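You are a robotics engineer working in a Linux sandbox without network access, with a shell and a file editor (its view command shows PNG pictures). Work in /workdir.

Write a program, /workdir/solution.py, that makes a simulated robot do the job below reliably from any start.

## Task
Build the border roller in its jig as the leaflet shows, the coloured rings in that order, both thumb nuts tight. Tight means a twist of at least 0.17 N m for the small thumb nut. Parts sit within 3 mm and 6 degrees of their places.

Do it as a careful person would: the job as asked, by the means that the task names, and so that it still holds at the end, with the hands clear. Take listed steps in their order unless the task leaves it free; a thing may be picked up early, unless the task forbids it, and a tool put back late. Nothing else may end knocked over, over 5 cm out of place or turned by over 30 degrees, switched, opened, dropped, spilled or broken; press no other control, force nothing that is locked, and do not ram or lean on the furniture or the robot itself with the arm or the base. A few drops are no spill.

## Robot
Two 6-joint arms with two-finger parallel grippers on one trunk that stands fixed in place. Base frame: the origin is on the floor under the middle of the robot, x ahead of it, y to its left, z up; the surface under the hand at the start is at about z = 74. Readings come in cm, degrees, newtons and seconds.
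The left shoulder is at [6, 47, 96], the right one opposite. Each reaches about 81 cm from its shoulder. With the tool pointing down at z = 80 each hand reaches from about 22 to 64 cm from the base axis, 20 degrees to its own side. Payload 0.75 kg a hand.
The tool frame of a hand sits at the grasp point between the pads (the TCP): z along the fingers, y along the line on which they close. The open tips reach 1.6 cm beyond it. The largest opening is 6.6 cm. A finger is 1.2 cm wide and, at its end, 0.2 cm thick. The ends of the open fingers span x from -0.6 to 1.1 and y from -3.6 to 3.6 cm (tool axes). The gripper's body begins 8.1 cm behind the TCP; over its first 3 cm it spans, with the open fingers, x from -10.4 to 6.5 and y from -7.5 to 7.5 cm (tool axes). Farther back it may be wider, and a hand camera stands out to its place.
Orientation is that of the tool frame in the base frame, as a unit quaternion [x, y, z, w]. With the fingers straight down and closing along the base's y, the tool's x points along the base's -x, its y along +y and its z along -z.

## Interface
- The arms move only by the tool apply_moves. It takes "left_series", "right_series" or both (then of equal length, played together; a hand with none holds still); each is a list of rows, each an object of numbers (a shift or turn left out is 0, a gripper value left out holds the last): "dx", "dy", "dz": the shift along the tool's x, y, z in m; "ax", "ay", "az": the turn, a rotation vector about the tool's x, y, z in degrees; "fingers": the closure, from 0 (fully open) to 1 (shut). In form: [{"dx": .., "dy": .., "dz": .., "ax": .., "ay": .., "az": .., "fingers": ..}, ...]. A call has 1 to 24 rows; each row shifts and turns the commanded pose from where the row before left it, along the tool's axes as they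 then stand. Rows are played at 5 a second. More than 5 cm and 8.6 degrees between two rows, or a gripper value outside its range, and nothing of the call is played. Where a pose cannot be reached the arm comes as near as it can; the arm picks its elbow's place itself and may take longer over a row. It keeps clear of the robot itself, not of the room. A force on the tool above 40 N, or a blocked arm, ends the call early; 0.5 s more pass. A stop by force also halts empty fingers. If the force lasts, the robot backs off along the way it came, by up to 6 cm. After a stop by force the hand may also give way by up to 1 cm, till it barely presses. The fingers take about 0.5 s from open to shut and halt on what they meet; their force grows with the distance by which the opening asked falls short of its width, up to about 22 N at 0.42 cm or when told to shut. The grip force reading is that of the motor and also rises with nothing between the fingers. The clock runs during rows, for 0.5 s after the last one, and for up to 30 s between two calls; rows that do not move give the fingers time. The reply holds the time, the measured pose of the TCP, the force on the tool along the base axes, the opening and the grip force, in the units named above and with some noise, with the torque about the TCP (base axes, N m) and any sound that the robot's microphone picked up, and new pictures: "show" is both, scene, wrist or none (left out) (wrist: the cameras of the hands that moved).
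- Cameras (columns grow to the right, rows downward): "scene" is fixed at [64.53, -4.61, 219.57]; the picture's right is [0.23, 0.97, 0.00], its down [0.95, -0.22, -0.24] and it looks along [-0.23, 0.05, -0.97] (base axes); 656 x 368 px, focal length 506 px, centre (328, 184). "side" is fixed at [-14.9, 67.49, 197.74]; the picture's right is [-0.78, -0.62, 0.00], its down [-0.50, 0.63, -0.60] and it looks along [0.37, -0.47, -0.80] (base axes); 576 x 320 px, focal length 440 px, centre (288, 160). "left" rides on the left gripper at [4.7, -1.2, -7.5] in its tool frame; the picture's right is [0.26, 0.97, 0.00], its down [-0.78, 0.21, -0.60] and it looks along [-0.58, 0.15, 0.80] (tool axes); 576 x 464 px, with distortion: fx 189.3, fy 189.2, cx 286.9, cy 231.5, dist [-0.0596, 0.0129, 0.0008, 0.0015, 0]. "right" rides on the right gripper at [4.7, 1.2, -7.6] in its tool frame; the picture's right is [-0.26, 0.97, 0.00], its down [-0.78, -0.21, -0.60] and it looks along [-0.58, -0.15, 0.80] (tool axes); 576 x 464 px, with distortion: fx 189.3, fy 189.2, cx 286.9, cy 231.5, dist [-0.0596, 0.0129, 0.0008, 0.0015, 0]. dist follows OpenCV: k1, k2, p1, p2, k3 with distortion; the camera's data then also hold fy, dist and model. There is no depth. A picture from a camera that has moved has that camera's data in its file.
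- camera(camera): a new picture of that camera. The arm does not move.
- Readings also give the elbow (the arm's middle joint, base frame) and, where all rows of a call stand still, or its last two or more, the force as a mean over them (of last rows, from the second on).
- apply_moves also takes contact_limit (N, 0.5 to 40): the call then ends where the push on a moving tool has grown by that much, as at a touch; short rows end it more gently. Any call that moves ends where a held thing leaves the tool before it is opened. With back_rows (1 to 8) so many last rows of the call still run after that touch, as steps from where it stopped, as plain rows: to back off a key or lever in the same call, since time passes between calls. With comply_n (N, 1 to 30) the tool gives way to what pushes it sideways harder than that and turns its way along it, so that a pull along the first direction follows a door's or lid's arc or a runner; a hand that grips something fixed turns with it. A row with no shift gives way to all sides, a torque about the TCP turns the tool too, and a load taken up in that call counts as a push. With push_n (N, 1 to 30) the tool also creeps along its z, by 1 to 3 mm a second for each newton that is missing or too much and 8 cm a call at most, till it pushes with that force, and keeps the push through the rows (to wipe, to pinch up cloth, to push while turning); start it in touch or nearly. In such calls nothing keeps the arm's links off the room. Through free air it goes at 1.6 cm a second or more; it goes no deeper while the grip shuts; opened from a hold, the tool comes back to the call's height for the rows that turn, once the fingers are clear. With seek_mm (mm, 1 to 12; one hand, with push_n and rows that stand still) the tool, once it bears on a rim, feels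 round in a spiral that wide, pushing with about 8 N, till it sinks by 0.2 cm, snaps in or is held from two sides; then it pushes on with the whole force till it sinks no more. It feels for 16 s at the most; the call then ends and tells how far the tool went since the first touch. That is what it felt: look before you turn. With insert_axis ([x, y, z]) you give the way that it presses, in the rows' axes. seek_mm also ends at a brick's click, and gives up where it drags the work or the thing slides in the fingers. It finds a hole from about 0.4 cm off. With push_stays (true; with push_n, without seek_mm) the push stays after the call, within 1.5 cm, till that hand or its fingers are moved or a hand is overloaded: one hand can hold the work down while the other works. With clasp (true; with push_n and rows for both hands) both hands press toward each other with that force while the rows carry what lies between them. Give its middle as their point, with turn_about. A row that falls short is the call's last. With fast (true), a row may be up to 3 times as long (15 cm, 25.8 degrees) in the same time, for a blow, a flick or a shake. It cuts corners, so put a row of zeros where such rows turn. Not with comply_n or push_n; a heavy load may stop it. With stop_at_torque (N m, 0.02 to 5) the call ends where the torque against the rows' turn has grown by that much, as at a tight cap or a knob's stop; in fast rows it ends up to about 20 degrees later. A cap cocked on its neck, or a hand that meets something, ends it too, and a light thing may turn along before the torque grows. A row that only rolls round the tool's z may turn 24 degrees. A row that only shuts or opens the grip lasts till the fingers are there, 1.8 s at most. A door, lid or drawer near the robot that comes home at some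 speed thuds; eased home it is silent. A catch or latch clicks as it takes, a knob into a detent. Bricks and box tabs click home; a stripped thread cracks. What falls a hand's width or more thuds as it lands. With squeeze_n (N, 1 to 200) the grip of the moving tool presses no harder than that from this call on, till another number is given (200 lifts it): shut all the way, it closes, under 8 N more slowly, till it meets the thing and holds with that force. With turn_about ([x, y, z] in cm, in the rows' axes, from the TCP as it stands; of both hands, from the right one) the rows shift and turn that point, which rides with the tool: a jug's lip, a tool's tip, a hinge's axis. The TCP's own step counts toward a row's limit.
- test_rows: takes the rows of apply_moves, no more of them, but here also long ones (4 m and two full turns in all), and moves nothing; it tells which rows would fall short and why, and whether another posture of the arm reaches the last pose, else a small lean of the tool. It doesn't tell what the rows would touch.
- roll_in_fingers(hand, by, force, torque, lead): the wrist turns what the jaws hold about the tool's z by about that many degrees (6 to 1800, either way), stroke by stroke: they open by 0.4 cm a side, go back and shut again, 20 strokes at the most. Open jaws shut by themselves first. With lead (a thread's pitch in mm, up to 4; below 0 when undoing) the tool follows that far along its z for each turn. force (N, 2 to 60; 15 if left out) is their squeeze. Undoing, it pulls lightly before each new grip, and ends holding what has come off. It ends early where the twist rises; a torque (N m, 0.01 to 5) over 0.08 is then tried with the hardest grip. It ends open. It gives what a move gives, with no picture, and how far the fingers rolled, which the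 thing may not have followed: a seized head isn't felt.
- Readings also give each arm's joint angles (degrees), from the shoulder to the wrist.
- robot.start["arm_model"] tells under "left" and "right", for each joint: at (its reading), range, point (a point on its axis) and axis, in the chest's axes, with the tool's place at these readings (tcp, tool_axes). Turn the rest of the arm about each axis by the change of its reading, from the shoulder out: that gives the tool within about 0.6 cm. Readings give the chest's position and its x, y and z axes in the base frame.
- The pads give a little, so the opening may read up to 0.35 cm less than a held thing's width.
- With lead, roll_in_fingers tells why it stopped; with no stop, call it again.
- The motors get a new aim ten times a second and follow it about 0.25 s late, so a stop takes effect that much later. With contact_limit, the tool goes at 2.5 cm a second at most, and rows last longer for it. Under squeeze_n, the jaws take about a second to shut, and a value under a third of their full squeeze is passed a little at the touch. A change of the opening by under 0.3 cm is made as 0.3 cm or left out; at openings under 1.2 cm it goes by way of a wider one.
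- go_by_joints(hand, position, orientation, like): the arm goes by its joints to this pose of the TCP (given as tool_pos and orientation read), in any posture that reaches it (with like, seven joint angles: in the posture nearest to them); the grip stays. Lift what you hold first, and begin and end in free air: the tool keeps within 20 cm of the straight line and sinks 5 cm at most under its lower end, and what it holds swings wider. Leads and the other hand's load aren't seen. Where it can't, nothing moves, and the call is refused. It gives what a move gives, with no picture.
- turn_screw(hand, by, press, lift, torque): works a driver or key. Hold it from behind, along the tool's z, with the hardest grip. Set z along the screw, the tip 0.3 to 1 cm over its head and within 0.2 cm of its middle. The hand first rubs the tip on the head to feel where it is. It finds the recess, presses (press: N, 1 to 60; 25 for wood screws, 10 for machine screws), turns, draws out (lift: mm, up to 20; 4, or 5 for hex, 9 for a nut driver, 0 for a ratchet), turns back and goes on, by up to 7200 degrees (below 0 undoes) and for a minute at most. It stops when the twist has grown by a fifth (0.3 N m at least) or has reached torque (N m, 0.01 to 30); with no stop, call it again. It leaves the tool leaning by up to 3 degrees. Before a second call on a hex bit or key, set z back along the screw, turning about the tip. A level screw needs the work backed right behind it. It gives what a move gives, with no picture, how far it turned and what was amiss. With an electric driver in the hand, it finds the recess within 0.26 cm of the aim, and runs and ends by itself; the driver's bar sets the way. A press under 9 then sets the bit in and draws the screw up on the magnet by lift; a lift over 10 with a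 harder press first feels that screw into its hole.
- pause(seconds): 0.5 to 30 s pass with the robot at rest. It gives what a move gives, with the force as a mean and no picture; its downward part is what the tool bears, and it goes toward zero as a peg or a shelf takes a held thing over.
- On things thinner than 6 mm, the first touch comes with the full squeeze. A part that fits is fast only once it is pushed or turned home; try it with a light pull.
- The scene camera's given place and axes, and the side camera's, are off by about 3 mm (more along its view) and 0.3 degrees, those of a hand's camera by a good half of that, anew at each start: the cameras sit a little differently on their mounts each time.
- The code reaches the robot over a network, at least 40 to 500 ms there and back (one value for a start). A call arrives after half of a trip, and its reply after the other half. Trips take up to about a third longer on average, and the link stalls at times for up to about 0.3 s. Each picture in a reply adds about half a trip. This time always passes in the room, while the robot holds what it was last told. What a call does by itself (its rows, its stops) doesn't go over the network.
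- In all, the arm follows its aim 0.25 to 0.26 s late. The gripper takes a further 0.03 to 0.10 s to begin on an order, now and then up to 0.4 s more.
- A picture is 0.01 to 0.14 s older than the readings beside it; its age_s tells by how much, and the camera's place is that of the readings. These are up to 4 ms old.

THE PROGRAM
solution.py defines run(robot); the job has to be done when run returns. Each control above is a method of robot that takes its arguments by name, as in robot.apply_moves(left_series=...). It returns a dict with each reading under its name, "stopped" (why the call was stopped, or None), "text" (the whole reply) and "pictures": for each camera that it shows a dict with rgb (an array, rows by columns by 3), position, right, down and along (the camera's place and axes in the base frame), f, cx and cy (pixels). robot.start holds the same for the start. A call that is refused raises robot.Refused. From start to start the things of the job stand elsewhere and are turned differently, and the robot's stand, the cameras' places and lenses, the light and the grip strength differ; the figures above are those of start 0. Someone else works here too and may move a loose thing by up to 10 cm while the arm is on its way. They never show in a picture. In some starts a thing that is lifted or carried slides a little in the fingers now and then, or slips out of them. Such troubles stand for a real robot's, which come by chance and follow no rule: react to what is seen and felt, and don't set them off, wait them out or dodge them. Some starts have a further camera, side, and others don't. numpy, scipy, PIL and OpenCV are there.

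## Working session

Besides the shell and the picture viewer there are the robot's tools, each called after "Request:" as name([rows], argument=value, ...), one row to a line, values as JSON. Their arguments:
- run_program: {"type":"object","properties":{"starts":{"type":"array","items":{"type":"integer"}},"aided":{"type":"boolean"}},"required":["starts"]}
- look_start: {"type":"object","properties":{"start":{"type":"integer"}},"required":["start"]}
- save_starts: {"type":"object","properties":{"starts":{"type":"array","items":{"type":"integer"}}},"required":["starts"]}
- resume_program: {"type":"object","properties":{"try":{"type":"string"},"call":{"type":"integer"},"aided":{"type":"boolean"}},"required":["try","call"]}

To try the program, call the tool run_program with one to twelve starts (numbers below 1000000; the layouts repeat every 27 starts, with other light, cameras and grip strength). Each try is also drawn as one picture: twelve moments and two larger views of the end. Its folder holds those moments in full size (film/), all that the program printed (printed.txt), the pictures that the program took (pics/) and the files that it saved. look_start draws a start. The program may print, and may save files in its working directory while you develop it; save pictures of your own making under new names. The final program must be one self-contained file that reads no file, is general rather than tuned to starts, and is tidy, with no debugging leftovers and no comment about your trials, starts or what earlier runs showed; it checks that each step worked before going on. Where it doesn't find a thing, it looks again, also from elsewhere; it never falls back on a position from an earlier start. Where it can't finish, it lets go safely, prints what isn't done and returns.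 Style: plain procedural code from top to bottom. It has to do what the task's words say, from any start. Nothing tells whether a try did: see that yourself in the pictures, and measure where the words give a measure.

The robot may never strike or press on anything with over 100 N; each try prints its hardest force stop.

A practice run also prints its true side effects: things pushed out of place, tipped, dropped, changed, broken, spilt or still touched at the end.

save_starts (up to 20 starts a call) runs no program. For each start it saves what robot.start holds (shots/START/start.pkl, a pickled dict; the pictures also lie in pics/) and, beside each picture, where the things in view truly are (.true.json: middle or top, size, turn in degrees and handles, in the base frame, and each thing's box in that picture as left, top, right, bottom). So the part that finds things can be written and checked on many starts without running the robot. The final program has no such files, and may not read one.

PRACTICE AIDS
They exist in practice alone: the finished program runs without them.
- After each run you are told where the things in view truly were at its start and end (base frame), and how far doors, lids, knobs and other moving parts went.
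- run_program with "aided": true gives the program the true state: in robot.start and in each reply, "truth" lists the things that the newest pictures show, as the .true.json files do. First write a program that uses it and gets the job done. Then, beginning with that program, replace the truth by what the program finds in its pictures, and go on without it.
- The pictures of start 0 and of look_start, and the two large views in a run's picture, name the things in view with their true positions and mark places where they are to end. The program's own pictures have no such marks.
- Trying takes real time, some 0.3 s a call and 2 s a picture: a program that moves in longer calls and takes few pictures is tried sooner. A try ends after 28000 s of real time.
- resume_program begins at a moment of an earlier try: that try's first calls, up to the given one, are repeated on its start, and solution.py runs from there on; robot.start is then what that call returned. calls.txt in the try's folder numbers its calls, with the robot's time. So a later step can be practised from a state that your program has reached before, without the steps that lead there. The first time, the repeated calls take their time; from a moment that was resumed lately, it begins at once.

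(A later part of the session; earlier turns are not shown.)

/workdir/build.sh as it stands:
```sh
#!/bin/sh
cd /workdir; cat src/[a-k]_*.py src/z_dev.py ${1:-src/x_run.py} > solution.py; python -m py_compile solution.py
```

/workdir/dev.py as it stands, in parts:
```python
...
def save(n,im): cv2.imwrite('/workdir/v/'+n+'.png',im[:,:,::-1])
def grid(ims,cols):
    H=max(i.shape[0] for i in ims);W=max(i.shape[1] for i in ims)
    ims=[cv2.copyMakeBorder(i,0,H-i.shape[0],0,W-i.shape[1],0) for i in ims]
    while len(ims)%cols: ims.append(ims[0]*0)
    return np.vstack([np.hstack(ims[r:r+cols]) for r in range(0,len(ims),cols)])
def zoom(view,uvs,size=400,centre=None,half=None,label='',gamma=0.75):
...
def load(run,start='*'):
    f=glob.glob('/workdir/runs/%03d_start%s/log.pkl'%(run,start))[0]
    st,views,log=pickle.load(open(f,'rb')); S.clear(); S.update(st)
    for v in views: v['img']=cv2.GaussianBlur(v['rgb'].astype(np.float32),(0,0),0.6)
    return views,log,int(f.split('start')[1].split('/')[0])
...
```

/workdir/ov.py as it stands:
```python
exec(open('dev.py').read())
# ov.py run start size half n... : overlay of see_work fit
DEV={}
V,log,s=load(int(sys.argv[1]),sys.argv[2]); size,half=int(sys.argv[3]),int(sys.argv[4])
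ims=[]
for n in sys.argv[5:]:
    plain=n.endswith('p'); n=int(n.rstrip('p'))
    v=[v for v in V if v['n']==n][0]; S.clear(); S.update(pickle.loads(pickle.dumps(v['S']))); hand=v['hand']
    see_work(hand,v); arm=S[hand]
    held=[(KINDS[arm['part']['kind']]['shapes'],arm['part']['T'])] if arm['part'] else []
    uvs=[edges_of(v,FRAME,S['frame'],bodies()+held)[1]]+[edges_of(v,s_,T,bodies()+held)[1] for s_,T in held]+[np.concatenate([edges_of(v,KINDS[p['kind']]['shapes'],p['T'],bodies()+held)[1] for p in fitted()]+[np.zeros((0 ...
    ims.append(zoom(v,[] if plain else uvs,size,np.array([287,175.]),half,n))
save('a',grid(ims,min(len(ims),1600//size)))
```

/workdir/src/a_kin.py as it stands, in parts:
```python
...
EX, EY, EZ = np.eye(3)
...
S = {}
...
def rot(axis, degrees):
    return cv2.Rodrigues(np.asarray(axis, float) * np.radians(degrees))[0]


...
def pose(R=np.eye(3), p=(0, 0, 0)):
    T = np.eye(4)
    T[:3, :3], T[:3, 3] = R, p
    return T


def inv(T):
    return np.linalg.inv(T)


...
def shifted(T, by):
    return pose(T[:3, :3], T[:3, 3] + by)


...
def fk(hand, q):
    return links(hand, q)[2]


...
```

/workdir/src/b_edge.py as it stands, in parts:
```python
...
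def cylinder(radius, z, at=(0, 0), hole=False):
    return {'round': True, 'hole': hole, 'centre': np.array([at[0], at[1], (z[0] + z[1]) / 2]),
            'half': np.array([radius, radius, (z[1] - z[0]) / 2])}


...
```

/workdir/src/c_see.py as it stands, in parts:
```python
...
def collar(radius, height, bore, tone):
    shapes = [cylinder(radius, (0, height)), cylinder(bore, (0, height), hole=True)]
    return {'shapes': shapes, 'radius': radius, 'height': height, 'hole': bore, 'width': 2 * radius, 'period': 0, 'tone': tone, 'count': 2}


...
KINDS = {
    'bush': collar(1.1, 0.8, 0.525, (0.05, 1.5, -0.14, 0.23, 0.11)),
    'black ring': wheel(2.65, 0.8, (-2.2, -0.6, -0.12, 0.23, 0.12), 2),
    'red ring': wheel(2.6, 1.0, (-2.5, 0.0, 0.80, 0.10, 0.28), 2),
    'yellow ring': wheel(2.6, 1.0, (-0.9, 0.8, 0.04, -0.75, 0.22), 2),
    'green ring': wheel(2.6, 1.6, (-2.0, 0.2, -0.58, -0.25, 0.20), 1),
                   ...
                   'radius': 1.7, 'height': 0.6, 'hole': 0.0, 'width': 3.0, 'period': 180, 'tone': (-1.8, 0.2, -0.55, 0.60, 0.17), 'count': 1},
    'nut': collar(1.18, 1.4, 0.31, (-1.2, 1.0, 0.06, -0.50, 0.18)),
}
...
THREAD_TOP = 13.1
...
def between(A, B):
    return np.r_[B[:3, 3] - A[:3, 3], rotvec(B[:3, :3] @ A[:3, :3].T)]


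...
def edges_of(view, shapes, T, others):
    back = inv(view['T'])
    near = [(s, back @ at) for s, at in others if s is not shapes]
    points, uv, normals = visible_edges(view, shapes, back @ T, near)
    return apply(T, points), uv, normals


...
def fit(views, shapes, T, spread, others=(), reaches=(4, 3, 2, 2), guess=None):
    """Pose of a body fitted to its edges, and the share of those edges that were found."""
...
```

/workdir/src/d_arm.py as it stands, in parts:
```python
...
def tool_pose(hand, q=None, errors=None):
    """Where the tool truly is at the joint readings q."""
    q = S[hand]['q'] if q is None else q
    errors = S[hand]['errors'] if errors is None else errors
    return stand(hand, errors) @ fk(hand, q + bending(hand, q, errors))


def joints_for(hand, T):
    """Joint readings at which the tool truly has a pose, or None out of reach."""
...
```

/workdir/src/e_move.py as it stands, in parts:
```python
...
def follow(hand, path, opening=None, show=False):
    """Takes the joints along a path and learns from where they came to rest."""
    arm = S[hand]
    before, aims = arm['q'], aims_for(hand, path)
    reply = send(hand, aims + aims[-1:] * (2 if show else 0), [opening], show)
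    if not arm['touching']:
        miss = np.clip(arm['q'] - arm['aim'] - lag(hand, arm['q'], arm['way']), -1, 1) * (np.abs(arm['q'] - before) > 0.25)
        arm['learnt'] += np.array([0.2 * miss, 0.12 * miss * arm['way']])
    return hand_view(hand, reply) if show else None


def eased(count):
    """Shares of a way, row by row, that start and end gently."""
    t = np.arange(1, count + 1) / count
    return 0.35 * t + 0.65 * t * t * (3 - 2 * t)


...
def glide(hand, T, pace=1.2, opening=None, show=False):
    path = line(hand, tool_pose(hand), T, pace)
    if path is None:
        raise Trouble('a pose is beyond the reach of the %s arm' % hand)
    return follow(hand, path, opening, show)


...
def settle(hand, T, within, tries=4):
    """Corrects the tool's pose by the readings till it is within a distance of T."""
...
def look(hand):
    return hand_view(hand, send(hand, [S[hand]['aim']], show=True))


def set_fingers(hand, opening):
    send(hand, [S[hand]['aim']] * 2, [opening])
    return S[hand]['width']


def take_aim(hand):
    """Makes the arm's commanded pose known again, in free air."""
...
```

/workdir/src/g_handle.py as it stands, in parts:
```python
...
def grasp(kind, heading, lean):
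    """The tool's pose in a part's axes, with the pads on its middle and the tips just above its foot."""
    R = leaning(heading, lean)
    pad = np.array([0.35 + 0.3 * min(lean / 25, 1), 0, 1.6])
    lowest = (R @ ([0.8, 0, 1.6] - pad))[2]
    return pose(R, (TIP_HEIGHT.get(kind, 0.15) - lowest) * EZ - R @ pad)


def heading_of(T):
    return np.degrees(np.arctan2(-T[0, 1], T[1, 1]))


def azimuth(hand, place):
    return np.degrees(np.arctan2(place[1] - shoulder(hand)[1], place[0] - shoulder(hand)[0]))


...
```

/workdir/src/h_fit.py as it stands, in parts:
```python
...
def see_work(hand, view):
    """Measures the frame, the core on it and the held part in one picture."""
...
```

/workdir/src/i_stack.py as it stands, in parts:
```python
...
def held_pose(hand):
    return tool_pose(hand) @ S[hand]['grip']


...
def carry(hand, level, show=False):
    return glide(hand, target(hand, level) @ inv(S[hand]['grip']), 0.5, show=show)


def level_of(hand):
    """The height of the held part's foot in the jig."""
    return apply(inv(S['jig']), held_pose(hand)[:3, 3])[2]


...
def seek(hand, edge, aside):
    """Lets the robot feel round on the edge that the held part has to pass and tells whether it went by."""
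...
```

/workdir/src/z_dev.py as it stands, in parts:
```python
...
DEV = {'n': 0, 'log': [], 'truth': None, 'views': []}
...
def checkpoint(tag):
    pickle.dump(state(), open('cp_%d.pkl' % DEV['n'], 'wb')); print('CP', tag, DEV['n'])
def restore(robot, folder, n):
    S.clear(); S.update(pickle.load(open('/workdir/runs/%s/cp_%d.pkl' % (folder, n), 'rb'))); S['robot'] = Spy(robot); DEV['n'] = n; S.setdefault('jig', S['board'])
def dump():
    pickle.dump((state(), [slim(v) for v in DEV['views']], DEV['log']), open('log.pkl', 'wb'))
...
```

Request:
run_program(starts=[6], aided=true)

```text
start 6: the program ran to its end; ended at 148 s after 49 calls; force stops 0; side effects: br nut0 is still touched; picture: runs/021_start6/film.png
truly, at the start (base frame, cm): white bush middle [33.8, 5.0, 75.3], turned -169.0 degrees; square core middle [57.6, 11.3, 79.1], turned -177.0 degrees; black bar ring middle [46.8, 34.2, 75.3], turned -174.0 degrees; red dot ring middle [48.4, -20.5, 75.4], turned -13.0 degrees; yellow diamond ring middle [30.7, 21.4, 75.4], turned 145.0 degrees; green leaf ring middle [35.1, -38.7, 75.7], turned 67.0 degrees; yellow diamond ring middle [57.4, 23.2, 75.4], turned -62.0 degrees; red dot ring middle [44.5, 12.5, 75.4], turned -25.0 degrees; black bar ring middle [34.2, -14.0, 75.3], turned 143.0 degrees; end disc middle [44.2, -34.3, 75.3], turned 133.0 degrees; white bush middle [34.2, -1.9, 75.3], turned -163.0 degrees; blue side plate middle [55.5, -26.5, 76.0], turned -90.0 degrees; small thumb nut middle [59.0, -14.1, 75.6], turned 48.0 degrees; small thumb nut middle [55.9, -19.2, 75.6], turned 88.0 degrees; blue roller frame middle [49.5, -4.6, 81.4], turned -90.0 degrees; roller work board middle [46.0, -1.0, 76.0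], turned -90.0 degrees
truly, at the end (base frame, cm): white bush middle [33.8, 5.0, 75.3], turned -169.0 degrees; square core middle [57.6, 11.3, 79.1], turned -177.0 degrees; black bar ring middle [46.8, 34.2, 75.3], turned -174.0 degrees; red dot ring middle [48.4, -20.5, 75.4], turned -13.0 degrees; yellow diamond ring middle [30.7, 21.4, 75.4], turned 145.0 degrees; green leaf ring middle [35.1, -38.7, 75.7], turned 67.0 degrees; yellow diamond ring middle [57.4, 23.2, 75.4], turned -62.0 degrees; red dot ring middle [44.5, 12.5, 75.4], turned -25.0 degrees; black bar ring middle [34.2, -14.0, 75.3], turned 143.0 degrees; end disc middle [44.2, -34.3, 75.3], turned 133.0 degrees; white bush middle [34.2, -1.9, 75.3], turned -163.0 degrees; blue side plate middle [49.4, 0.8, 86.0], turned -88.0 degrees; small thumb nut middle [49.4, -1.4, 91.4], turned 44.0 degrees; small thumb nut middle [55.9, -19.2, 75.6], turned 88.0 degrees; blue roller frame middle [49.5, -4.4, 81.5], turned -89.0 degrees; roller work board middle [46.0, -1.0, 76.0], turned -90.0 degrees
CP survey 21
plan side plate 0.8477969738097788 right
took side plate right 2.87 match 0.8458969802021478 [-0.07 -0.    0.06  0.01 -0.25 -0.06]
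CP plate in hand 27
hover n33 f-0.02 l-0.05 z0.06 t0.3,0.3 y0.4 F -1.1 | seek  n34 f0.13 l0.06 z-2.33 t0.1,0.5 y1.6 F 0.7 | True (np.float64(0.6602210884915417), np.float64(0.8166313443004546))
CP plate on 39
plan nut 0.9252522509804606 right
took nut right 2.26 match 0.5373560248965432 [-0.12  0.05  0.07 -0.72 -0.43  0.24]
CP nut over 49
```

```bash
cd /workdir && python ov.py 21 6 530 110 31p 35p 39p 39 49p 49; python - <<'EOF'
exec(open('/workdir/dev.py').read())
V,log,s=load(21)
print([v['n'] for v in V]); print(log[33][3]['text'])
EOF
```

```text
[6, 7, 8, 9, 10, 11, 12, 14, 15, 16, 17, 18, 19, 20, 22, 23, 27, 28, 29, 35, 39, 40, 41, 48, 49]
clock: 124.9
left_tool_pos: [32.56, 51.83, 100.95]
left_orientation: [0.143, 0.985, -0.01, 0.101]
left_force: [-0.7, 0.4, -0.5]
left_mean force: [0.68, 0.08, -0.12]
left_wrist_torque: [0.0, 0.01, -0.04]
left_width: 6.6
left_gripper_force: 0.0
left_joint angles: [-14.4, -22.8, 0.0, 123.2, 5.8, 69.4, -32.6]
left_elbow: [0.11, 45.51, 126.0]
right_tool_pos: [49.95, 0.17, 88.53]
right_orientation: [-0.646, 0.705, 0.224, 0.19]
right_force: [-7.3, -6.9, 0.7]
right_mean force: [-0.21, -0.12, 3.92]
right_wrist_torque: [0.13, -0.06, -0.05]
right_width: 2.87
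right_gripper_force: 32.8
right_joint angles: [39.0, 52.6, 0.0, 45.9, 30.3, 63.0, -55.6]
right_elbow: [27.29, -29.7, 109.5]
right joints allow a turn about the tool's z of: [230.0, -120.0]
the right tool went since the first touch: [-0.13, -0.12, -0.02]
chest position: [-0.01, -0.01, 96.0]
chest axes: [[1.0, 0.0, 0.0], [0.0, 1.0, 0.0], [0.0, 0.0, 1.0]]Traceback (most recent call last):
  File "/workdir/ov.py", line 8, in <module>
    v=[v for v in V if v['n']==n][0]; S.clear(); S.update(pickle.loads(pickle.dumps(v['S']))); hand=v['hand']
      ~~~~~~~~~~~~~~~~~~~~~~~~~~~^^^
IndexError: list index out of range
```

```bash
cd /workdir && python ov.py 21 6 530 130 29 35p 39 48p 49p 49
```

```text
(no output)
```

View /workdir/v/a.png

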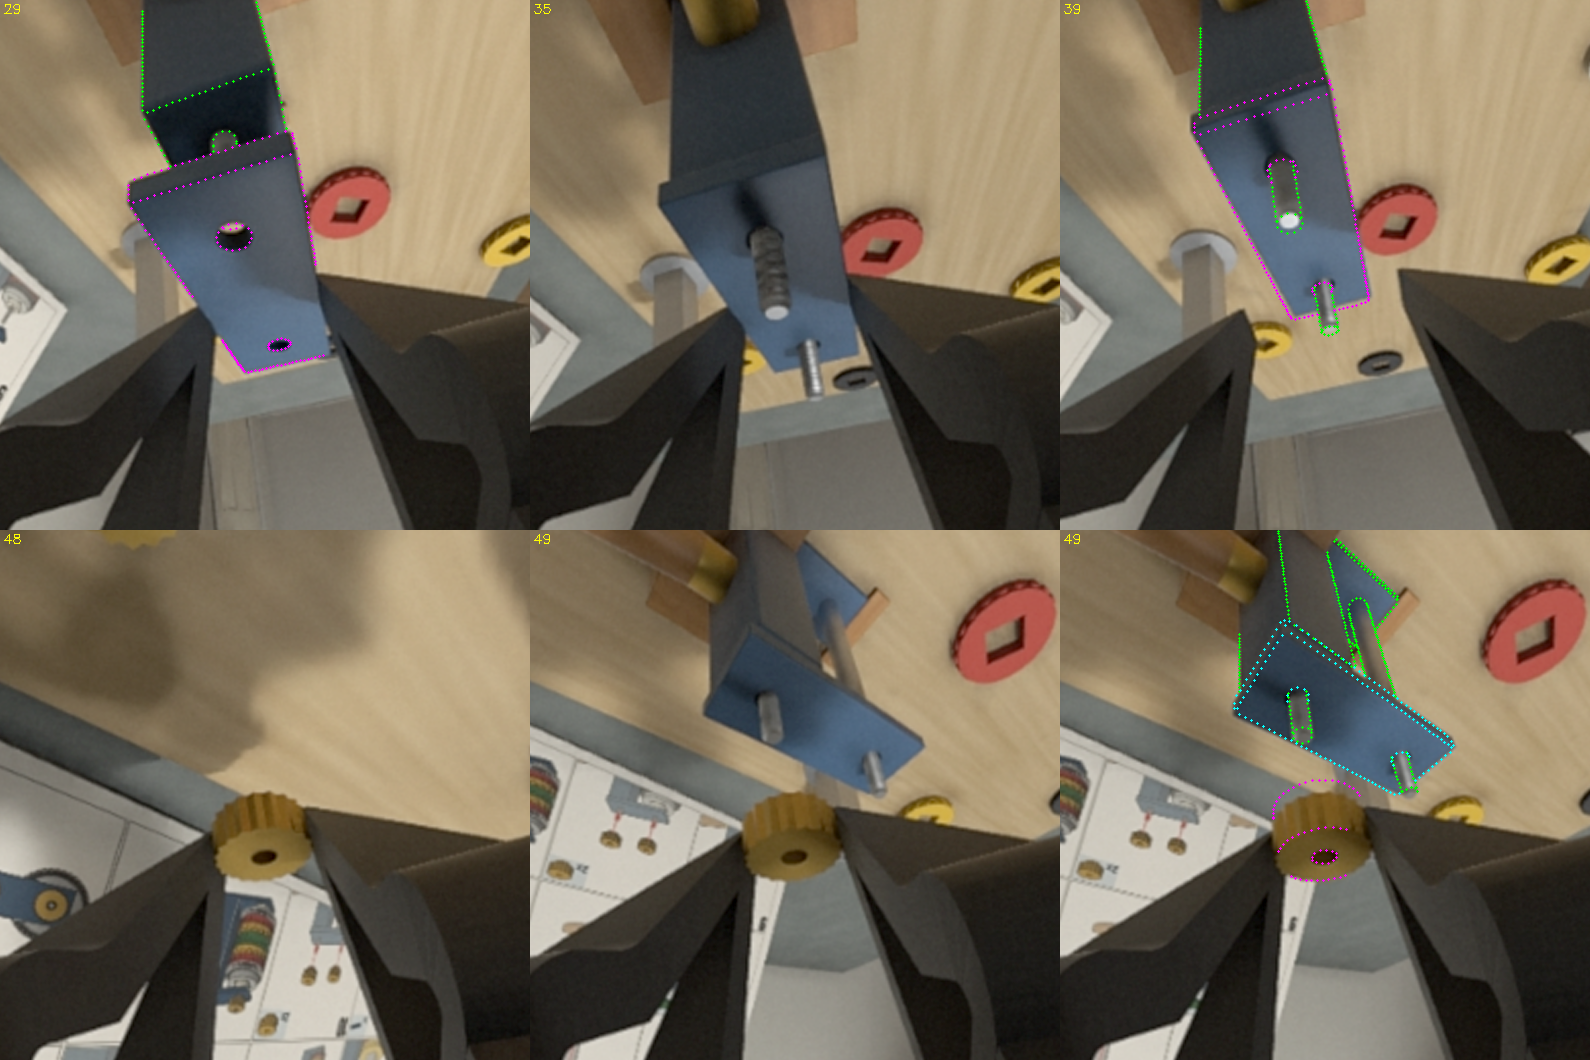

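```bash
cd /workdir && cat > t26.py <<'EOF'
exec(open('dev.py').read())
V,log,s=load(21)
ims=[]
for n in (22,23,27,40,41,48):
    v=[v for v in V if v['n']==n][0]; S.clear(); S.update(pickle.loads(pickle.dumps(v['S'])))
    for p in S['parts']:
        if p['kind']=='nut' and p['state']=='loose':
            uv=edges_of(v,KINDS['nut']['shapes'],p['T'],[])[1]
            if len(uv)>10: ims.append(zoom(v,[],260,(uv.min(0)+uv.max(0))/2,max(np.ptp(uv,axis=0))*0.8,n,0.6))
v=[v for v in V if v['n']==48][0]
ims.append(zoom(v,[],260,np.array([287,195.]),36,n,0.6))
ims.append(zoom(v,[],260,np.array([300,270.]),36,n,0.6))
save('a',grid(ims,6))
EOF
python t26.py
```

```text
(no output)
```

View /workdir/v/a.png

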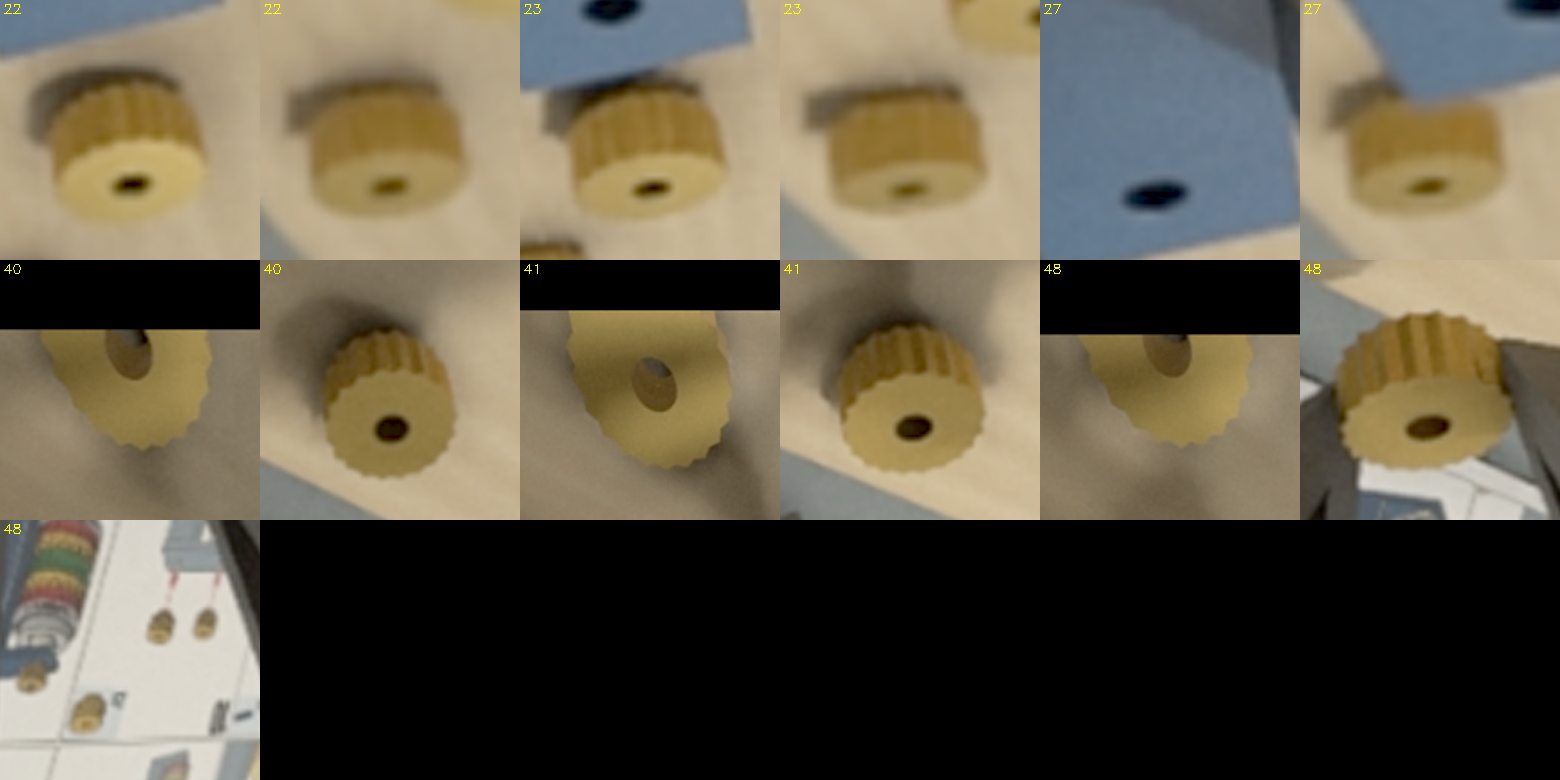

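```bash
cd /workdir && cat > t26.py <<'EOF'
exec(open('dev.py').read())
V,log,s=load(21)
ims=[]
for R in (1.12,1.16,1.2):
  for zb in (0,0.2,0.3,0.4,0.5):
    sh=[cylinder(R,(zb,1.4)),cylinder(0.31,(0,1.4),hole=True)]
    out=[]
    for n in (40,41,48,49):
        v=[v for v in V if v['n']==n][0]; S.clear(); S.update(pickle.loads(pickle.dumps(v['S'])))
        arm=S['right']
        T=tool_pose('right',v['q'])@arm['grip'] if arm['part'] else [p for p in S['parts'] if p['kind']=='nut'][int(sys.argv[1])]['T']
        if not arm['part']: T=min([p for p in S['parts'] if p['kind']=='nut'],key=lambda p:np.linalg.norm(p['T'][:2,3]-(59,-14.1)))['T']
        T2,m=fit([v],sh,T,(0.2,0.2,0.05 if not arm['part'] else 0.15,0.5,0.5,1),[],(4,3,2,2))
        out.append('%.2f %s'%(m,rot(EZ,-heading_of(tool_pose('right',v['q'])))@between(T,T2)[:3]))
        if R==1.16 and zb in(0.3,0.4): 
            uv=edges_of(v,sh,T2,[])[1]; ims.append(zoom(v,[uv],380,(uv.min(0)+uv.max(0))/2,36,n,0.6))
    print(R,zb,*out)
save('a',grid(ims,4))
EOF
python t26.py 0
```

```text
1.12 0 0.41 [ 0.12 -0.06  0.07] 0.45 [-0.08  0.    0.11] 0.49 [-0.19  0.05  0.15] 0.46 [-0.16  0.01  0.12]
1.12 0.2 0.45 [ 0.15 -0.06  0.05] 0.41 [ 0.04 -0.    0.04] 0.49 [ 0.21 -0.02 -0.06] 0.49 [ 0.17 -0.05 -0.06]
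1.12 0.3 0.49 [ 0.12 -0.06  0.07] 0.50 [-0.02 -0.    0.08] 0.65 [0.03 0.02 0.03] 0.64 [ 0.   -0.02  0.03]
1.12 0.4 0.47 [ 0.06 -0.04  0.09] 0.53 [-0.11  0.01  0.13] 0.72 [-0.21  0.05  0.17] 0.69 [-0.25  0.03  0.18]
1.12 0.5 0.37 [ 0.05 -0.04  0.09] 0.41 [-0.11 -0.01  0.12] 0.68 [-0.42  0.09  0.28] 0.66 [-0.47  0.06  0.3 ]
1.16 0 0.58 [ 0.13 -0.07  0.04] 0.61 [-0.03  0.01  0.07] 0.52 [0.02 0.03 0.02] 0.52 [ 0.04 -0.01 -0.01]
1.16 0.2 0.57 [ 0.14 -0.06  0.04] 0.52 [ 0.02 -0.    0.03] 0.51 [ 0.37 -0.03 -0.16] 0.52 [ 0.34 -0.07 -0.17]
1.16 0.3 0.62 [ 0.15 -0.07  0.03] 0.59 [ 0.04 -0.    0.02] 0.70 [ 0.18 -0.   -0.06] 0.69 [ 0.14 -0.03 -0.06]
1.16 0.4 0.67 [ 0.11 -0.06  0.06] 0.68 [-0.04  0.01  0.07] 0.79 [-0.06  0.04  0.07] 0.76 [-0.1   0.01  0.08]
1.16 0.5 0.59 [ 0.08 -0.06  0.08] 0.58 [-0.09  0.02  0.11] 0.68 [-0.25  0.08  0.18] 0.65 [-0.3   0.05  0.19]
1.2 0 0.60 [ 0.18 -0.08 -0.03] 0.64 [ 0.05  0.   -0.01] 0.54 [ 0.15  0.02 -0.06] 0.50 [ 0.15 -0.01 -0.08]
1.2 0.2 0.57 [ 0.17 -0.07 -0.02] 0.56 [ 0.05 -0.01 -0.02] 0.53 [ 0.47 -0.04 -0.23] 0.53 [ 0.45 -0.09 -0.25]
1.2 0.3 0.61 [ 0.2  -0.07 -0.04] 0.60 [ 0.12 -0.01 -0.06] 0.71 [ 0.33 -0.01 -0.16] 0.66 [ 0.29 -0.05 -0.16]
1.2 0.4 0.69 [ 0.19 -0.07 -0.03] 0.69 [ 0.06 -0.   -0.03] 0.78 [ 0.09  0.03 -0.02] 0.73 [ 0.06 -0.   -0.03]
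1.2 0.5 0.63 [ 0.14 -0.07 -0.  ] 0.64 [-0.    0.    0.02] 0.65 [-0.11  0.07  0.09] 0.60 [-0.15  0.03  0.09]
```

View /workdir/v/a.png

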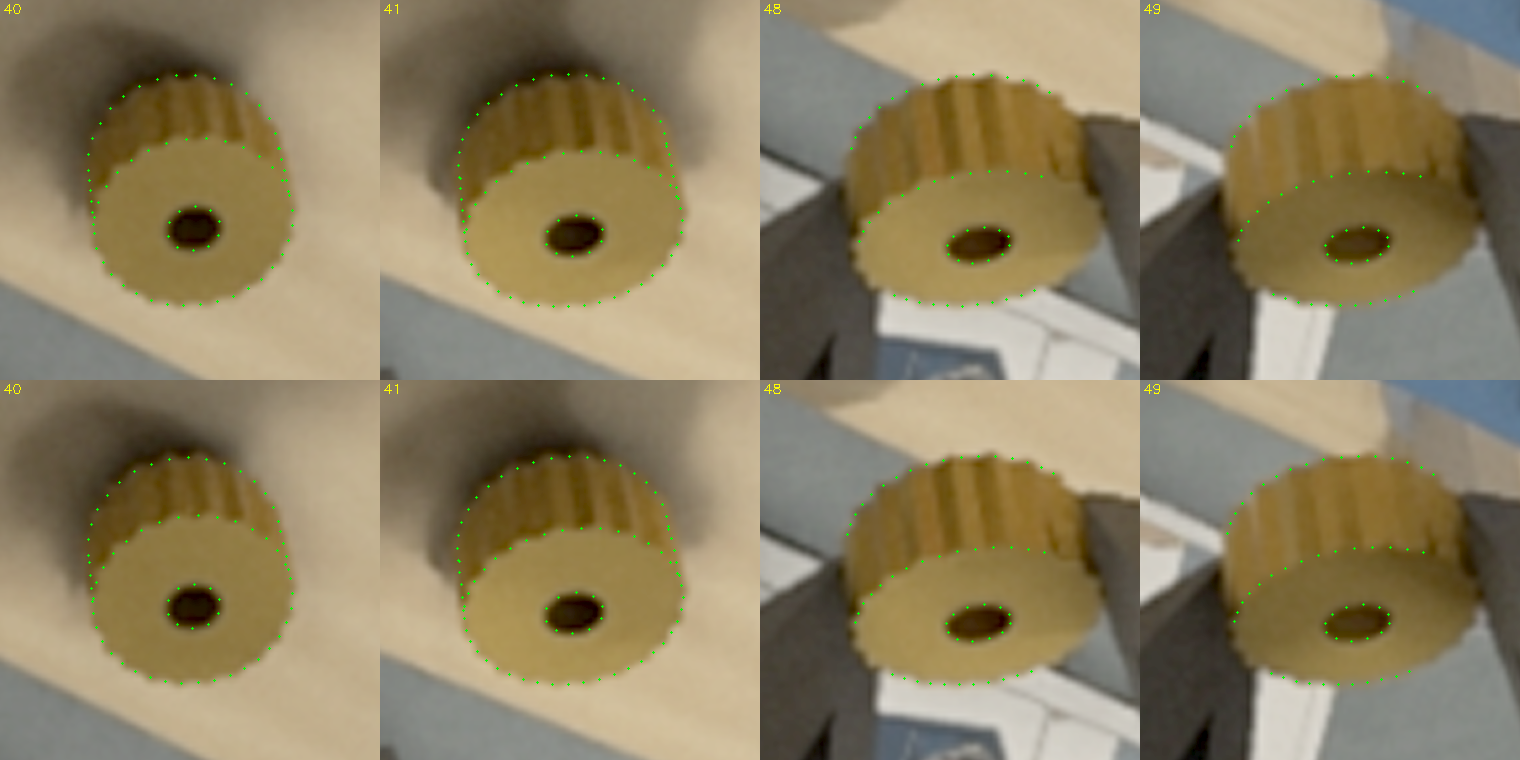

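```bash
cd /workdir && python - <<'EOF'
s=open('src/c_see.py').read()
s=s.replace("""    'nut': collar(1.18, 1.4, 0.31, (-1.2, 1.0, 0.06, -0.50, 0.18)),""","""    'nut': dict(collar(1.18, 1.4, 0.31, (-1.2, 1.0, 0.06, -0.50, 0.18)),
                shapes=[cylinder(1.18, (0.4, 1.4)), cylinder(0.6, (0, 0.4)), cylinder(0.31, (0, 1.4), hole=True)]),""")
open('src/c_see.py','w').write(s)
s=open('src/e_move.py').read()
s=s.replace("if not arm['touching']:","if not arm['touching'] and not arm['unsure']:")
open('src/e_move.py','w').write(s)
EOF
cat >> src/z_dev.py <<'EOF'
def true(name, near=None):
    tr = DEV['truth'] or []
    tr = tr['things'] if isinstance(tr, dict) else tr
    c = [t for t in tr if name in t['name']]
    near = S['frame'][:3, 3] + [0, -2, 13] if near is None else near
    return min(c, key=lambda t: np.linalg.norm(np.array(t['centre']) - near)) if c else None
def tell(name, near=None):
    t = true(name, near)
    return '%s %s y%s t%s' % (name, t['centre'], t['yaw'], t['tilt']) if t else name + '?'
EOF
cat > src/x_run.py <<'EOF'
def run(robot):
    restore(robot, '021_start6', 49)
    try:
        hand='right'; arm=S[hand]; part=arm['part']; kind='nut'; edge=THREAD_TOP
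        arm['learnt']=pickle.load(open('/workdir/runs/021_start6/cp_27.pkl','rb'))[hand]['learnt']
        for k in range(6):
            see_work(hand, carry(hand, THREAD_TOP+0.5, show=True))
            ok=seek(hand, edge, np.zeros(6)); look(hand); print(ok, DEV['m'], tell('nut'), tell('frame'))
            print([l for l in DEV['log'][-2][3]['text'].split('\n') if not l.startswith(('left_', 'right_', 'chest', 'left j'))])
            if level_of(hand)<edge-0.15: break
            glide(hand, shifted(tool_pose(hand), (THREAD_TOP+0.8-level_of(hand))*EZ), 0.5)
            arm['touching']=False
            take_aim(hand)
        checkpoint('nut on')
        c=held_pose(hand)
        for d in (-15,-30,-45):
            r=glide(hand, pose(rot(EZ,d)@c[:3,:3],c[:3,3]-0.1*EZ)@inv(arm['grip']), show=True)
            print(d, between(c,held_pose(hand)), tell('nut'), DEV['last']['right_force'], DEV['last']['right_wrist_torque'],[l for l in DEV['last']['text'].split('\n') if not l.startswith(('left_', 'right_', 'chest', 'left j', 'right j','clock','truth','pic'))][:3])
        set_fingers(hand,3.4); look(hand); print(tell('nut'))
    finally:
        dump()
EOF
./build.sh
```

```text
(no output)
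```

Request:
resume_program(try="021_start6", call=49, aided=true)

```text
start 6: the program ran to its end; ended at 178 s after 9 calls; force stops 0; side effects: br cheek is still touched; picture: runs/022_start6/film.png
truly, at the start (base frame, cm): white bush middle [33.8, 5.0, 75.3], turned -169.0 degrees; square core middle [57.6, 11.3, 79.1], turned -177.0 degrees; black bar ring middle [46.8, 34.2, 75.3], turned -174.0 degrees; red dot ring middle [48.4, -20.5, 75.4], turned -13.0 degrees; yellow diamond ring middle [30.7, 21.4, 75.4], turned 145.0 degrees; green leaf ring middle [35.1, -38.7, 75.7], turned 67.0 degrees; yellow diamond ring middle [57.4, 23.2, 75.4], turned -62.0 degrees; red dot ring middle [44.5, 12.5, 75.4], turned -25.0 degrees; black bar ring middle [34.2, -14.0, 75.3], turned 143.0 degrees; end disc middle [44.2, -34.3, 75.3], turned 133.0 degrees; white bush middle [34.2, -1.9, 75.3], turned -163.0 degrees; blue side plate middle [55.5, -26.5, 76.0], turned -90.0 degrees; small thumb nut middle [59.0, -14.1, 75.6], turned 48.0 degrees; small thumb nut middle [55.9, -19.2, 75.6], turned 88.0 degrees; blue roller frame middle [49.5, -4.6, 81.4], turned -90.0 degrees; roller work board middle [46.0, -1.0, 76.0], turned -90.0 degrees
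truly, at the end (base frame, cm): white bush middle [33.8, 4.9, 75.3], turned -170.0 degrees; square core middle [57.6, 11.2, 79.1], turned -177.0 degrees; black bar ring middle [46.8, 34.1, 75.3], turned -174.0 degrees; red dot ring middle [48.4, -20.6, 75.4], turned -13.0 degrees; yellow diamond ring middle [30.7, 21.3, 75.4], turned 145.0 degrees; green leaf ring middle [35.1, -38.8, 75.7], turned 67.0 degrees; yellow diamond ring middle [57.4, 23.1, 75.4], turned -62.0 degrees; red dot ring middle [44.5, 12.4, 75.4], turned -25.0 degrees; black bar ring middle [34.2, -14.1, 75.3], turned 143.0 degrees; end disc middle [44.2, -34.4, 75.3], turned 133.0 degrees; white bush middle [34.2, -2.0, 75.3], turned -163.0 degrees; blue side plate middle [49.6, 0.8, 86.0], turned -91.0 degrees; small thumb nut middle [49.5, -1.5, 87.6], turned -6.0 degrees; small thumb nut middle [55.9, -19.3, 75.6], turned 88.0 degrees; blue roller frame middle [49.5, -4.5, 81.5], turned -91.0 degrees; roller work board middle [46.0, -1.1, 76.0], turned -90.0 degrees
hover n51 f-0.01 l-0.05 z0.15 t-0.3,0.7 y0.0 F -0.1 | seek  n52 f0.17 l-0.11 z-1.02 t-0.4,-0.7 y0.6 F 7.8 | True (np.float64(0.5713225566544285), np.float64(0.7692386660006986)) nut [49.5, -1.5, 87.6] y39.0 t0 frame [49.5, -4.5, 81.5] y-91.0 t0
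['clock: 169.9', "right joints allow a turn about the tool's z of: [180.0, -170.0]", 'the right tool went since the first touch: [-0.05, -0.09, -0.06]']
CP nut on 53
-15 [  0.03  -0.03  -0.03  -0.01   0.07 -14.27] nut [49.5, -1.5, 87.6] y24.0 t0 [-4.8, -6.4, 9.9] [0.35, -0.07, 0.04] []
-30 [  0.07  -0.05  -0.02  -0.04   0.07 -29.36] nut [49.5, -1.5, 87.6] y9.0 t0 [-4.7, -6.3, 8.2] [0.4, -0.09, 0.04] []
-45 [  0.06  -0.08  -0.02   0.09  -0.3  -44.19] nut [49.5, -1.5, 87.6] y-6.0 t0 [-4.0, -5.4, 8.8] [0.31, 0.01, 0.08] []
nut [49.5, -1.5, 87.6] y-6.0 t0
```

```bash
cd /workdir && ls runs | tail -3 && ls runs/022_start6 && cat runs/022_start6/calls.txt | tail -12 && python ov.py 22 6 530 130 50 53p 58p
```

```text
020_start6
021_start6
022_start6
calls.txt
cp_53.pkl
film
film.png
log.pkl
pics
printed.txt
solution.py
47 142.6 s apply_moves
48 144.4 s apply_moves
49 148.0 s apply_moves
50 150.2 s apply_moves
51 151.3 s apply_moves
52 169.9 s apply_moves
53 170.7 s apply_moves
54 172.5 s apply_moves
55 174.4 s apply_moves
56 176.2 s apply_moves
57 177.4 s apply_moves
58 178.2 s apply_moves
```

View /workdir/v/a.png

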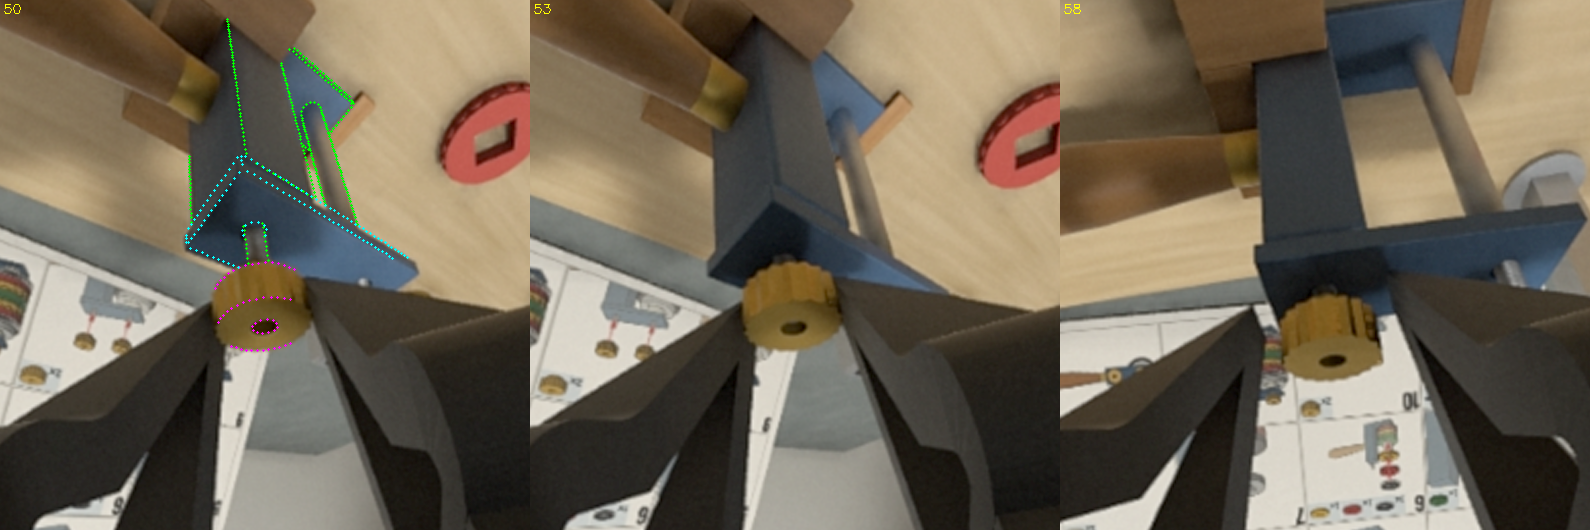

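```bash
cd /workdir && cat > src/x_run.py <<'EOF'
def run(robot):
    restore(robot, '022_start6', 53)
    try:
        hand='right'; arm=S[hand]; part=arm['part']; kind='nut'; edge=THREAD_TOP
        take_aim(hand)
        c=held_pose(hand)[:3,3]; az=azimuth(hand,c); lean=38
        print('c',c,inv(S['frame'])@np.r_[c,1],'az',az,heading_of(tool_pose(hand)))
        set_fingers(hand,3.3); arm['part']=None; part['state']='fitted'; part['seat']=inv(S['frame'])@pose(p=c); arm['touching']=False
        def at(d,z=0): return shifted(grasp('nut',az+d,lean),c+z*EZ)
        def swing(a,b,z0,z1,show=False):
            n=int(abs(b-a)/6)+1
            return follow(hand,[joints_for(hand,at(a+(b-a)*s,z0+(z1-z0)*s)) for s in eased(n)],show=show)
        def info():
            r=DEV['last']; T=fk(hand,arm['q'])
            return 'F%s tz %.2f Tz %.2f lag%s'%(r[hand+'_force'],np.array(r[hand+'_wrist_torque'])@T[:3,2],r[hand+'_wrist_torque'][2],(arm['q']-arm['aim'])[3:].round(1))
        glide(hand,at(heading_of(tool_pose(hand))-az,0.1)); swing(heading_of(tool_pose(hand))-az,45,0.1,0.0); settle(hand,at(45),0.08,3)
        z=0
        for k in range(28):
            arm['touching']=True
            w=set_fingers(hand,0)
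            swing(45,-45,z-0.1*(k<4),z-0.03-0.1*(k<4))
            miss=between(at(-45,z),tool_pose(hand)); i=info()
            set_fingers(hand,3.3); arm['touching']=False
            swing(-45,45,z,z,show=True); t=true('nut')
            print(k,w,miss[[0,1,2,5]],i,t['centre'],t['yaw'],between(at(45,z),tool_pose(hand))[:3])
            z=t['centre'][2]-87.6
    finally:
        dump()
EOF
./build.sh
```

```text
(no output)
```

Request:
resume_program(try="022_start6", call=53, aided=true)

```text
start 6: the program ran to its end; ended at 481 s after 118 calls; force stops 0; side effects: none; picture: runs/023_start6/film.png
truly, at the start (base frame, cm): white bush middle [33.8, 5.0, 75.3], turned -169.0 degrees; square core middle [57.6, 11.3, 79.1], turned -177.0 degrees; black bar ring middle [46.8, 34.2, 75.3], turned -174.0 degrees; red dot ring middle [48.4, -20.5, 75.4], turned -13.0 degrees; yellow diamond ring middle [30.7, 21.4, 75.4], turned 145.0 degrees; green leaf ring middle [35.1, -38.7, 75.7], turned 67.0 degrees; yellow diamond ring middle [57.4, 23.2, 75.4], turned -62.0 degrees; red dot ring middle [44.5, 12.5, 75.4], turned -25.0 degrees; black bar ring middle [34.2, -14.0, 75.3], turned 143.0 degrees; end disc middle [44.2, -34.3, 75.3], turned 133.0 degrees; white bush middle [34.2, -1.9, 75.3], turned -163.0 degrees; blue side plate middle [55.5, -26.5, 76.0], turned -90.0 degrees; small thumb nut middle [59.0, -14.1, 75.6], turned 48.0 degrees; small thumb nut middle [55.9, -19.2, 75.6], turned 88.0 degrees; blue roller frame middle [49.5, -4.6, 81.4], turned -90.0 degrees; roller work board middle [46.0, -1.0, 76.0], turned -90.0 degrees
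truly, at the end (base frame, cm): white bush middle [33.8, 5.0, 75.3], turned -170.0 degrees; square core middle [57.6, 11.3, 79.1], turned -177.0 degrees; black bar ring middle [46.8, 34.2, 75.3], turned -174.0 degrees; red dot ring middle [48.4, -20.5, 75.4], turned -13.0 degrees; yellow diamond ring middle [30.7, 21.4, 75.4], turned 145.0 degrees; green leaf ring middle [35.1, -38.7, 75.7], turned 67.0 degrees; yellow diamond ring middle [57.4, 23.2, 75.4], turned -62.0 degrees; red dot ring middle [44.5, 12.5, 75.4], turned -25.0 degrees; black bar ring middle [34.2, -14.0, 75.3], turned 143.0 degrees; end disc middle [44.2, -34.3, 75.3], turned 133.0 degrees; white bush middle [34.2, -1.9, 75.3], turned -163.0 degrees; blue side plate middle [49.7, 0.9, 86.0], turned -93.0 degrees; small thumb nut middle [49.5, -1.5, 87.0], turned 22.0 degrees; blue roller frame middle [49.4, -4.5, 81.5], turned -92.0 degrees; roller work board middle [46.0, -1.0, 76.0], turned -90.0 degrees; border roller leaflet middle [75.5, -5.9, 87.3], turned -96.0 degrees
, -0.1] tz 0.01 Tz 0.07 lag[ 0.2 -0.1  0. ] [49.5, -1.5, 87.4] -137.0 [ 0.01 -0.11  0.21]
10 2.25 [ 0.08 -0.12  0.15 -0.15] F[-3.8, -6.0, 1.4] tz -0.06 Tz 0.12 lag[-0.  -0.5  0.1] [49.5, -1.5, 87.4] 133.0 [-0.1   0.01  0.09]
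11 2.24 [-0.02 -0.14  0.03 -0.33] F[-4.5, -7.5, 0.1] tz 0.01 Tz 0.10 lag[ 0.  -0.4  0.2] [49.5, -1.5, 87.3] 43.0 [-0.06 -0.07  0.16]
12 2.24 [ 0.02 -0.17  0.2  -0.2 ] F[-4.4, -8.5, 0.9] tz -0.02 Tz 0.10 lag[-0.2 -0.8  0.3] [49.5, -1.5, 87.3] -46.0 [ 0.06 -0.06  0.25]
13 2.24 [ 0.05 -0.15  0.17 -0.47] F[-5.1, -8.5, 0.2] tz 0.02 Tz 0.08 lag[-0.1 -0.5  0.4] [49.5, -1.5, 87.3] -136.0 [-0.04 -0.01  0.27]
14 2.24 [ 0.12 -0.14  0.22 -0.13] F[-5.0, -7.5, 1.2] tz -0.07 Tz 0.12 lag[-0.1 -0.8 -0. ] [49.5, -1.5, 87.3] 134.0 [-0.08  0.03  0.34]
15 2.24 [ 0.   -0.16  0.26 -0.39] F[-6.0, -7.8, -0.2] tz 0.02 Tz 0.08 lag[-0.5 -0.9  0.7] [49.5, -1.5, 87.2] 45.0 [-0.05 -0.06  0.4 ]
16 2.24 [ 0.06 -0.16  0.41 -0.21] F[-4.0, -8.1, 0.1] tz -0.05 Tz 0.10 lag[-0.4 -1.   0.5] [49.5, -1.5, 87.2] -45.0 [-0.05 -0.07  0.36]
17 2.24 [ 0.11 -0.15  0.32 -0.57] F[-4.5, -6.4, 1.4] tz -0.02 Tz 0.10 lag[-0.3 -0.7  0.6] [49.5, -1.5, 87.2] -135.0 [-0.07 -0.05  0.33]
18 2.24 [ 0.03 -0.15  0.27 -0.19] F[-4.8, -7.5, 0.1] tz 0.02 Tz 0.05 lag[-0.5 -1.4  0.7] [49.5, -1.5, 87.2] 135.0 [-0.03  0.    0.4 ]
19 2.24 [ 0.1  -0.14  0.32 -0.47] F[-5.2, -8.1, 0.9] tz 0.02 Tz 0.12 lag[-0.4 -0.8  0.5] [49.5, -1.5, 87.1] 45.0 [0.   0.   0.32]
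20 2.24 [ 0.07 -0.15  0.34 -0.27] F[-5.3, -7.4, 0.1] tz -0.03 Tz 0.09 lag[-0.4 -1.   0.4] [49.5, -1.5, 87.1] -45.0 [ 0.03 -0.01  0.32]
21 2.24 [ 0.06 -0.14  0.25 -0.31] F[-5.8, -8.6, 0.4] tz -0.09 Tz 0.13 lag[-0.3 -1.1  0.5] [49.5, -1.5, 87.1] -135.0 [0.   0.01 0.2 ]
22 2.24 [ 0.13 -0.13  0.14 -0.76] F[-5.3, -8.1, 1.7] tz 0.03 Tz 0.12 lag[-0.3 -0.6  0.7] [49.5, -1.5, 87.1] 135.0 [-0.1   0.07  0.2 ]
23 2.23 [ 0.14 -0.13  0.12 -0.67] F[-6.0, -9.8, 1.8] tz 0.01 Tz 0.16 lag[-0.5 -0.7  0.7] [49.5, -1.5, 87.0] 45.0 [0.03 0.01 0.14]
24 2.24 [ 0.14 -0.14  0.21  0.47] F[-5.5, -8.6, 2.2] tz -0.22 Tz 0.43 lag[-0.4 -0.9 -0.6] [49.5, -1.5, 87.0] 25.0 [-0.09 -0.02  0.15]
25 2.26 [ 0.14 -0.13  0.14  0.17] F[-4.2, -8.3, 0.1] tz -0.13 Tz 0.40 lag[-0.6 -0.9 -0.1] [49.5, -1.5, 87.0] 24.0 [-0.08 -0.09  0.18]
26 2.26 [ 0.12 -0.14  0.22  0.52] F[-4.8, -7.3, 1.0] tz -0.20 Tz 0.44 lag[-0.6 -1.  -0.5] [49.5, -1.5, 87.0] 23.0 [-0.07 -0.02  0.26]
27 2.25 [ 0.18 -0.09  0.3   0.55] F[-4.3, -8.5, 1.0] tz -0.26 Tz 0.49 lag[-1.  -1.1 -0.2] [49.5, -1.5, 87.0] 22.0 [-0.02 -0.04  0.23]
```

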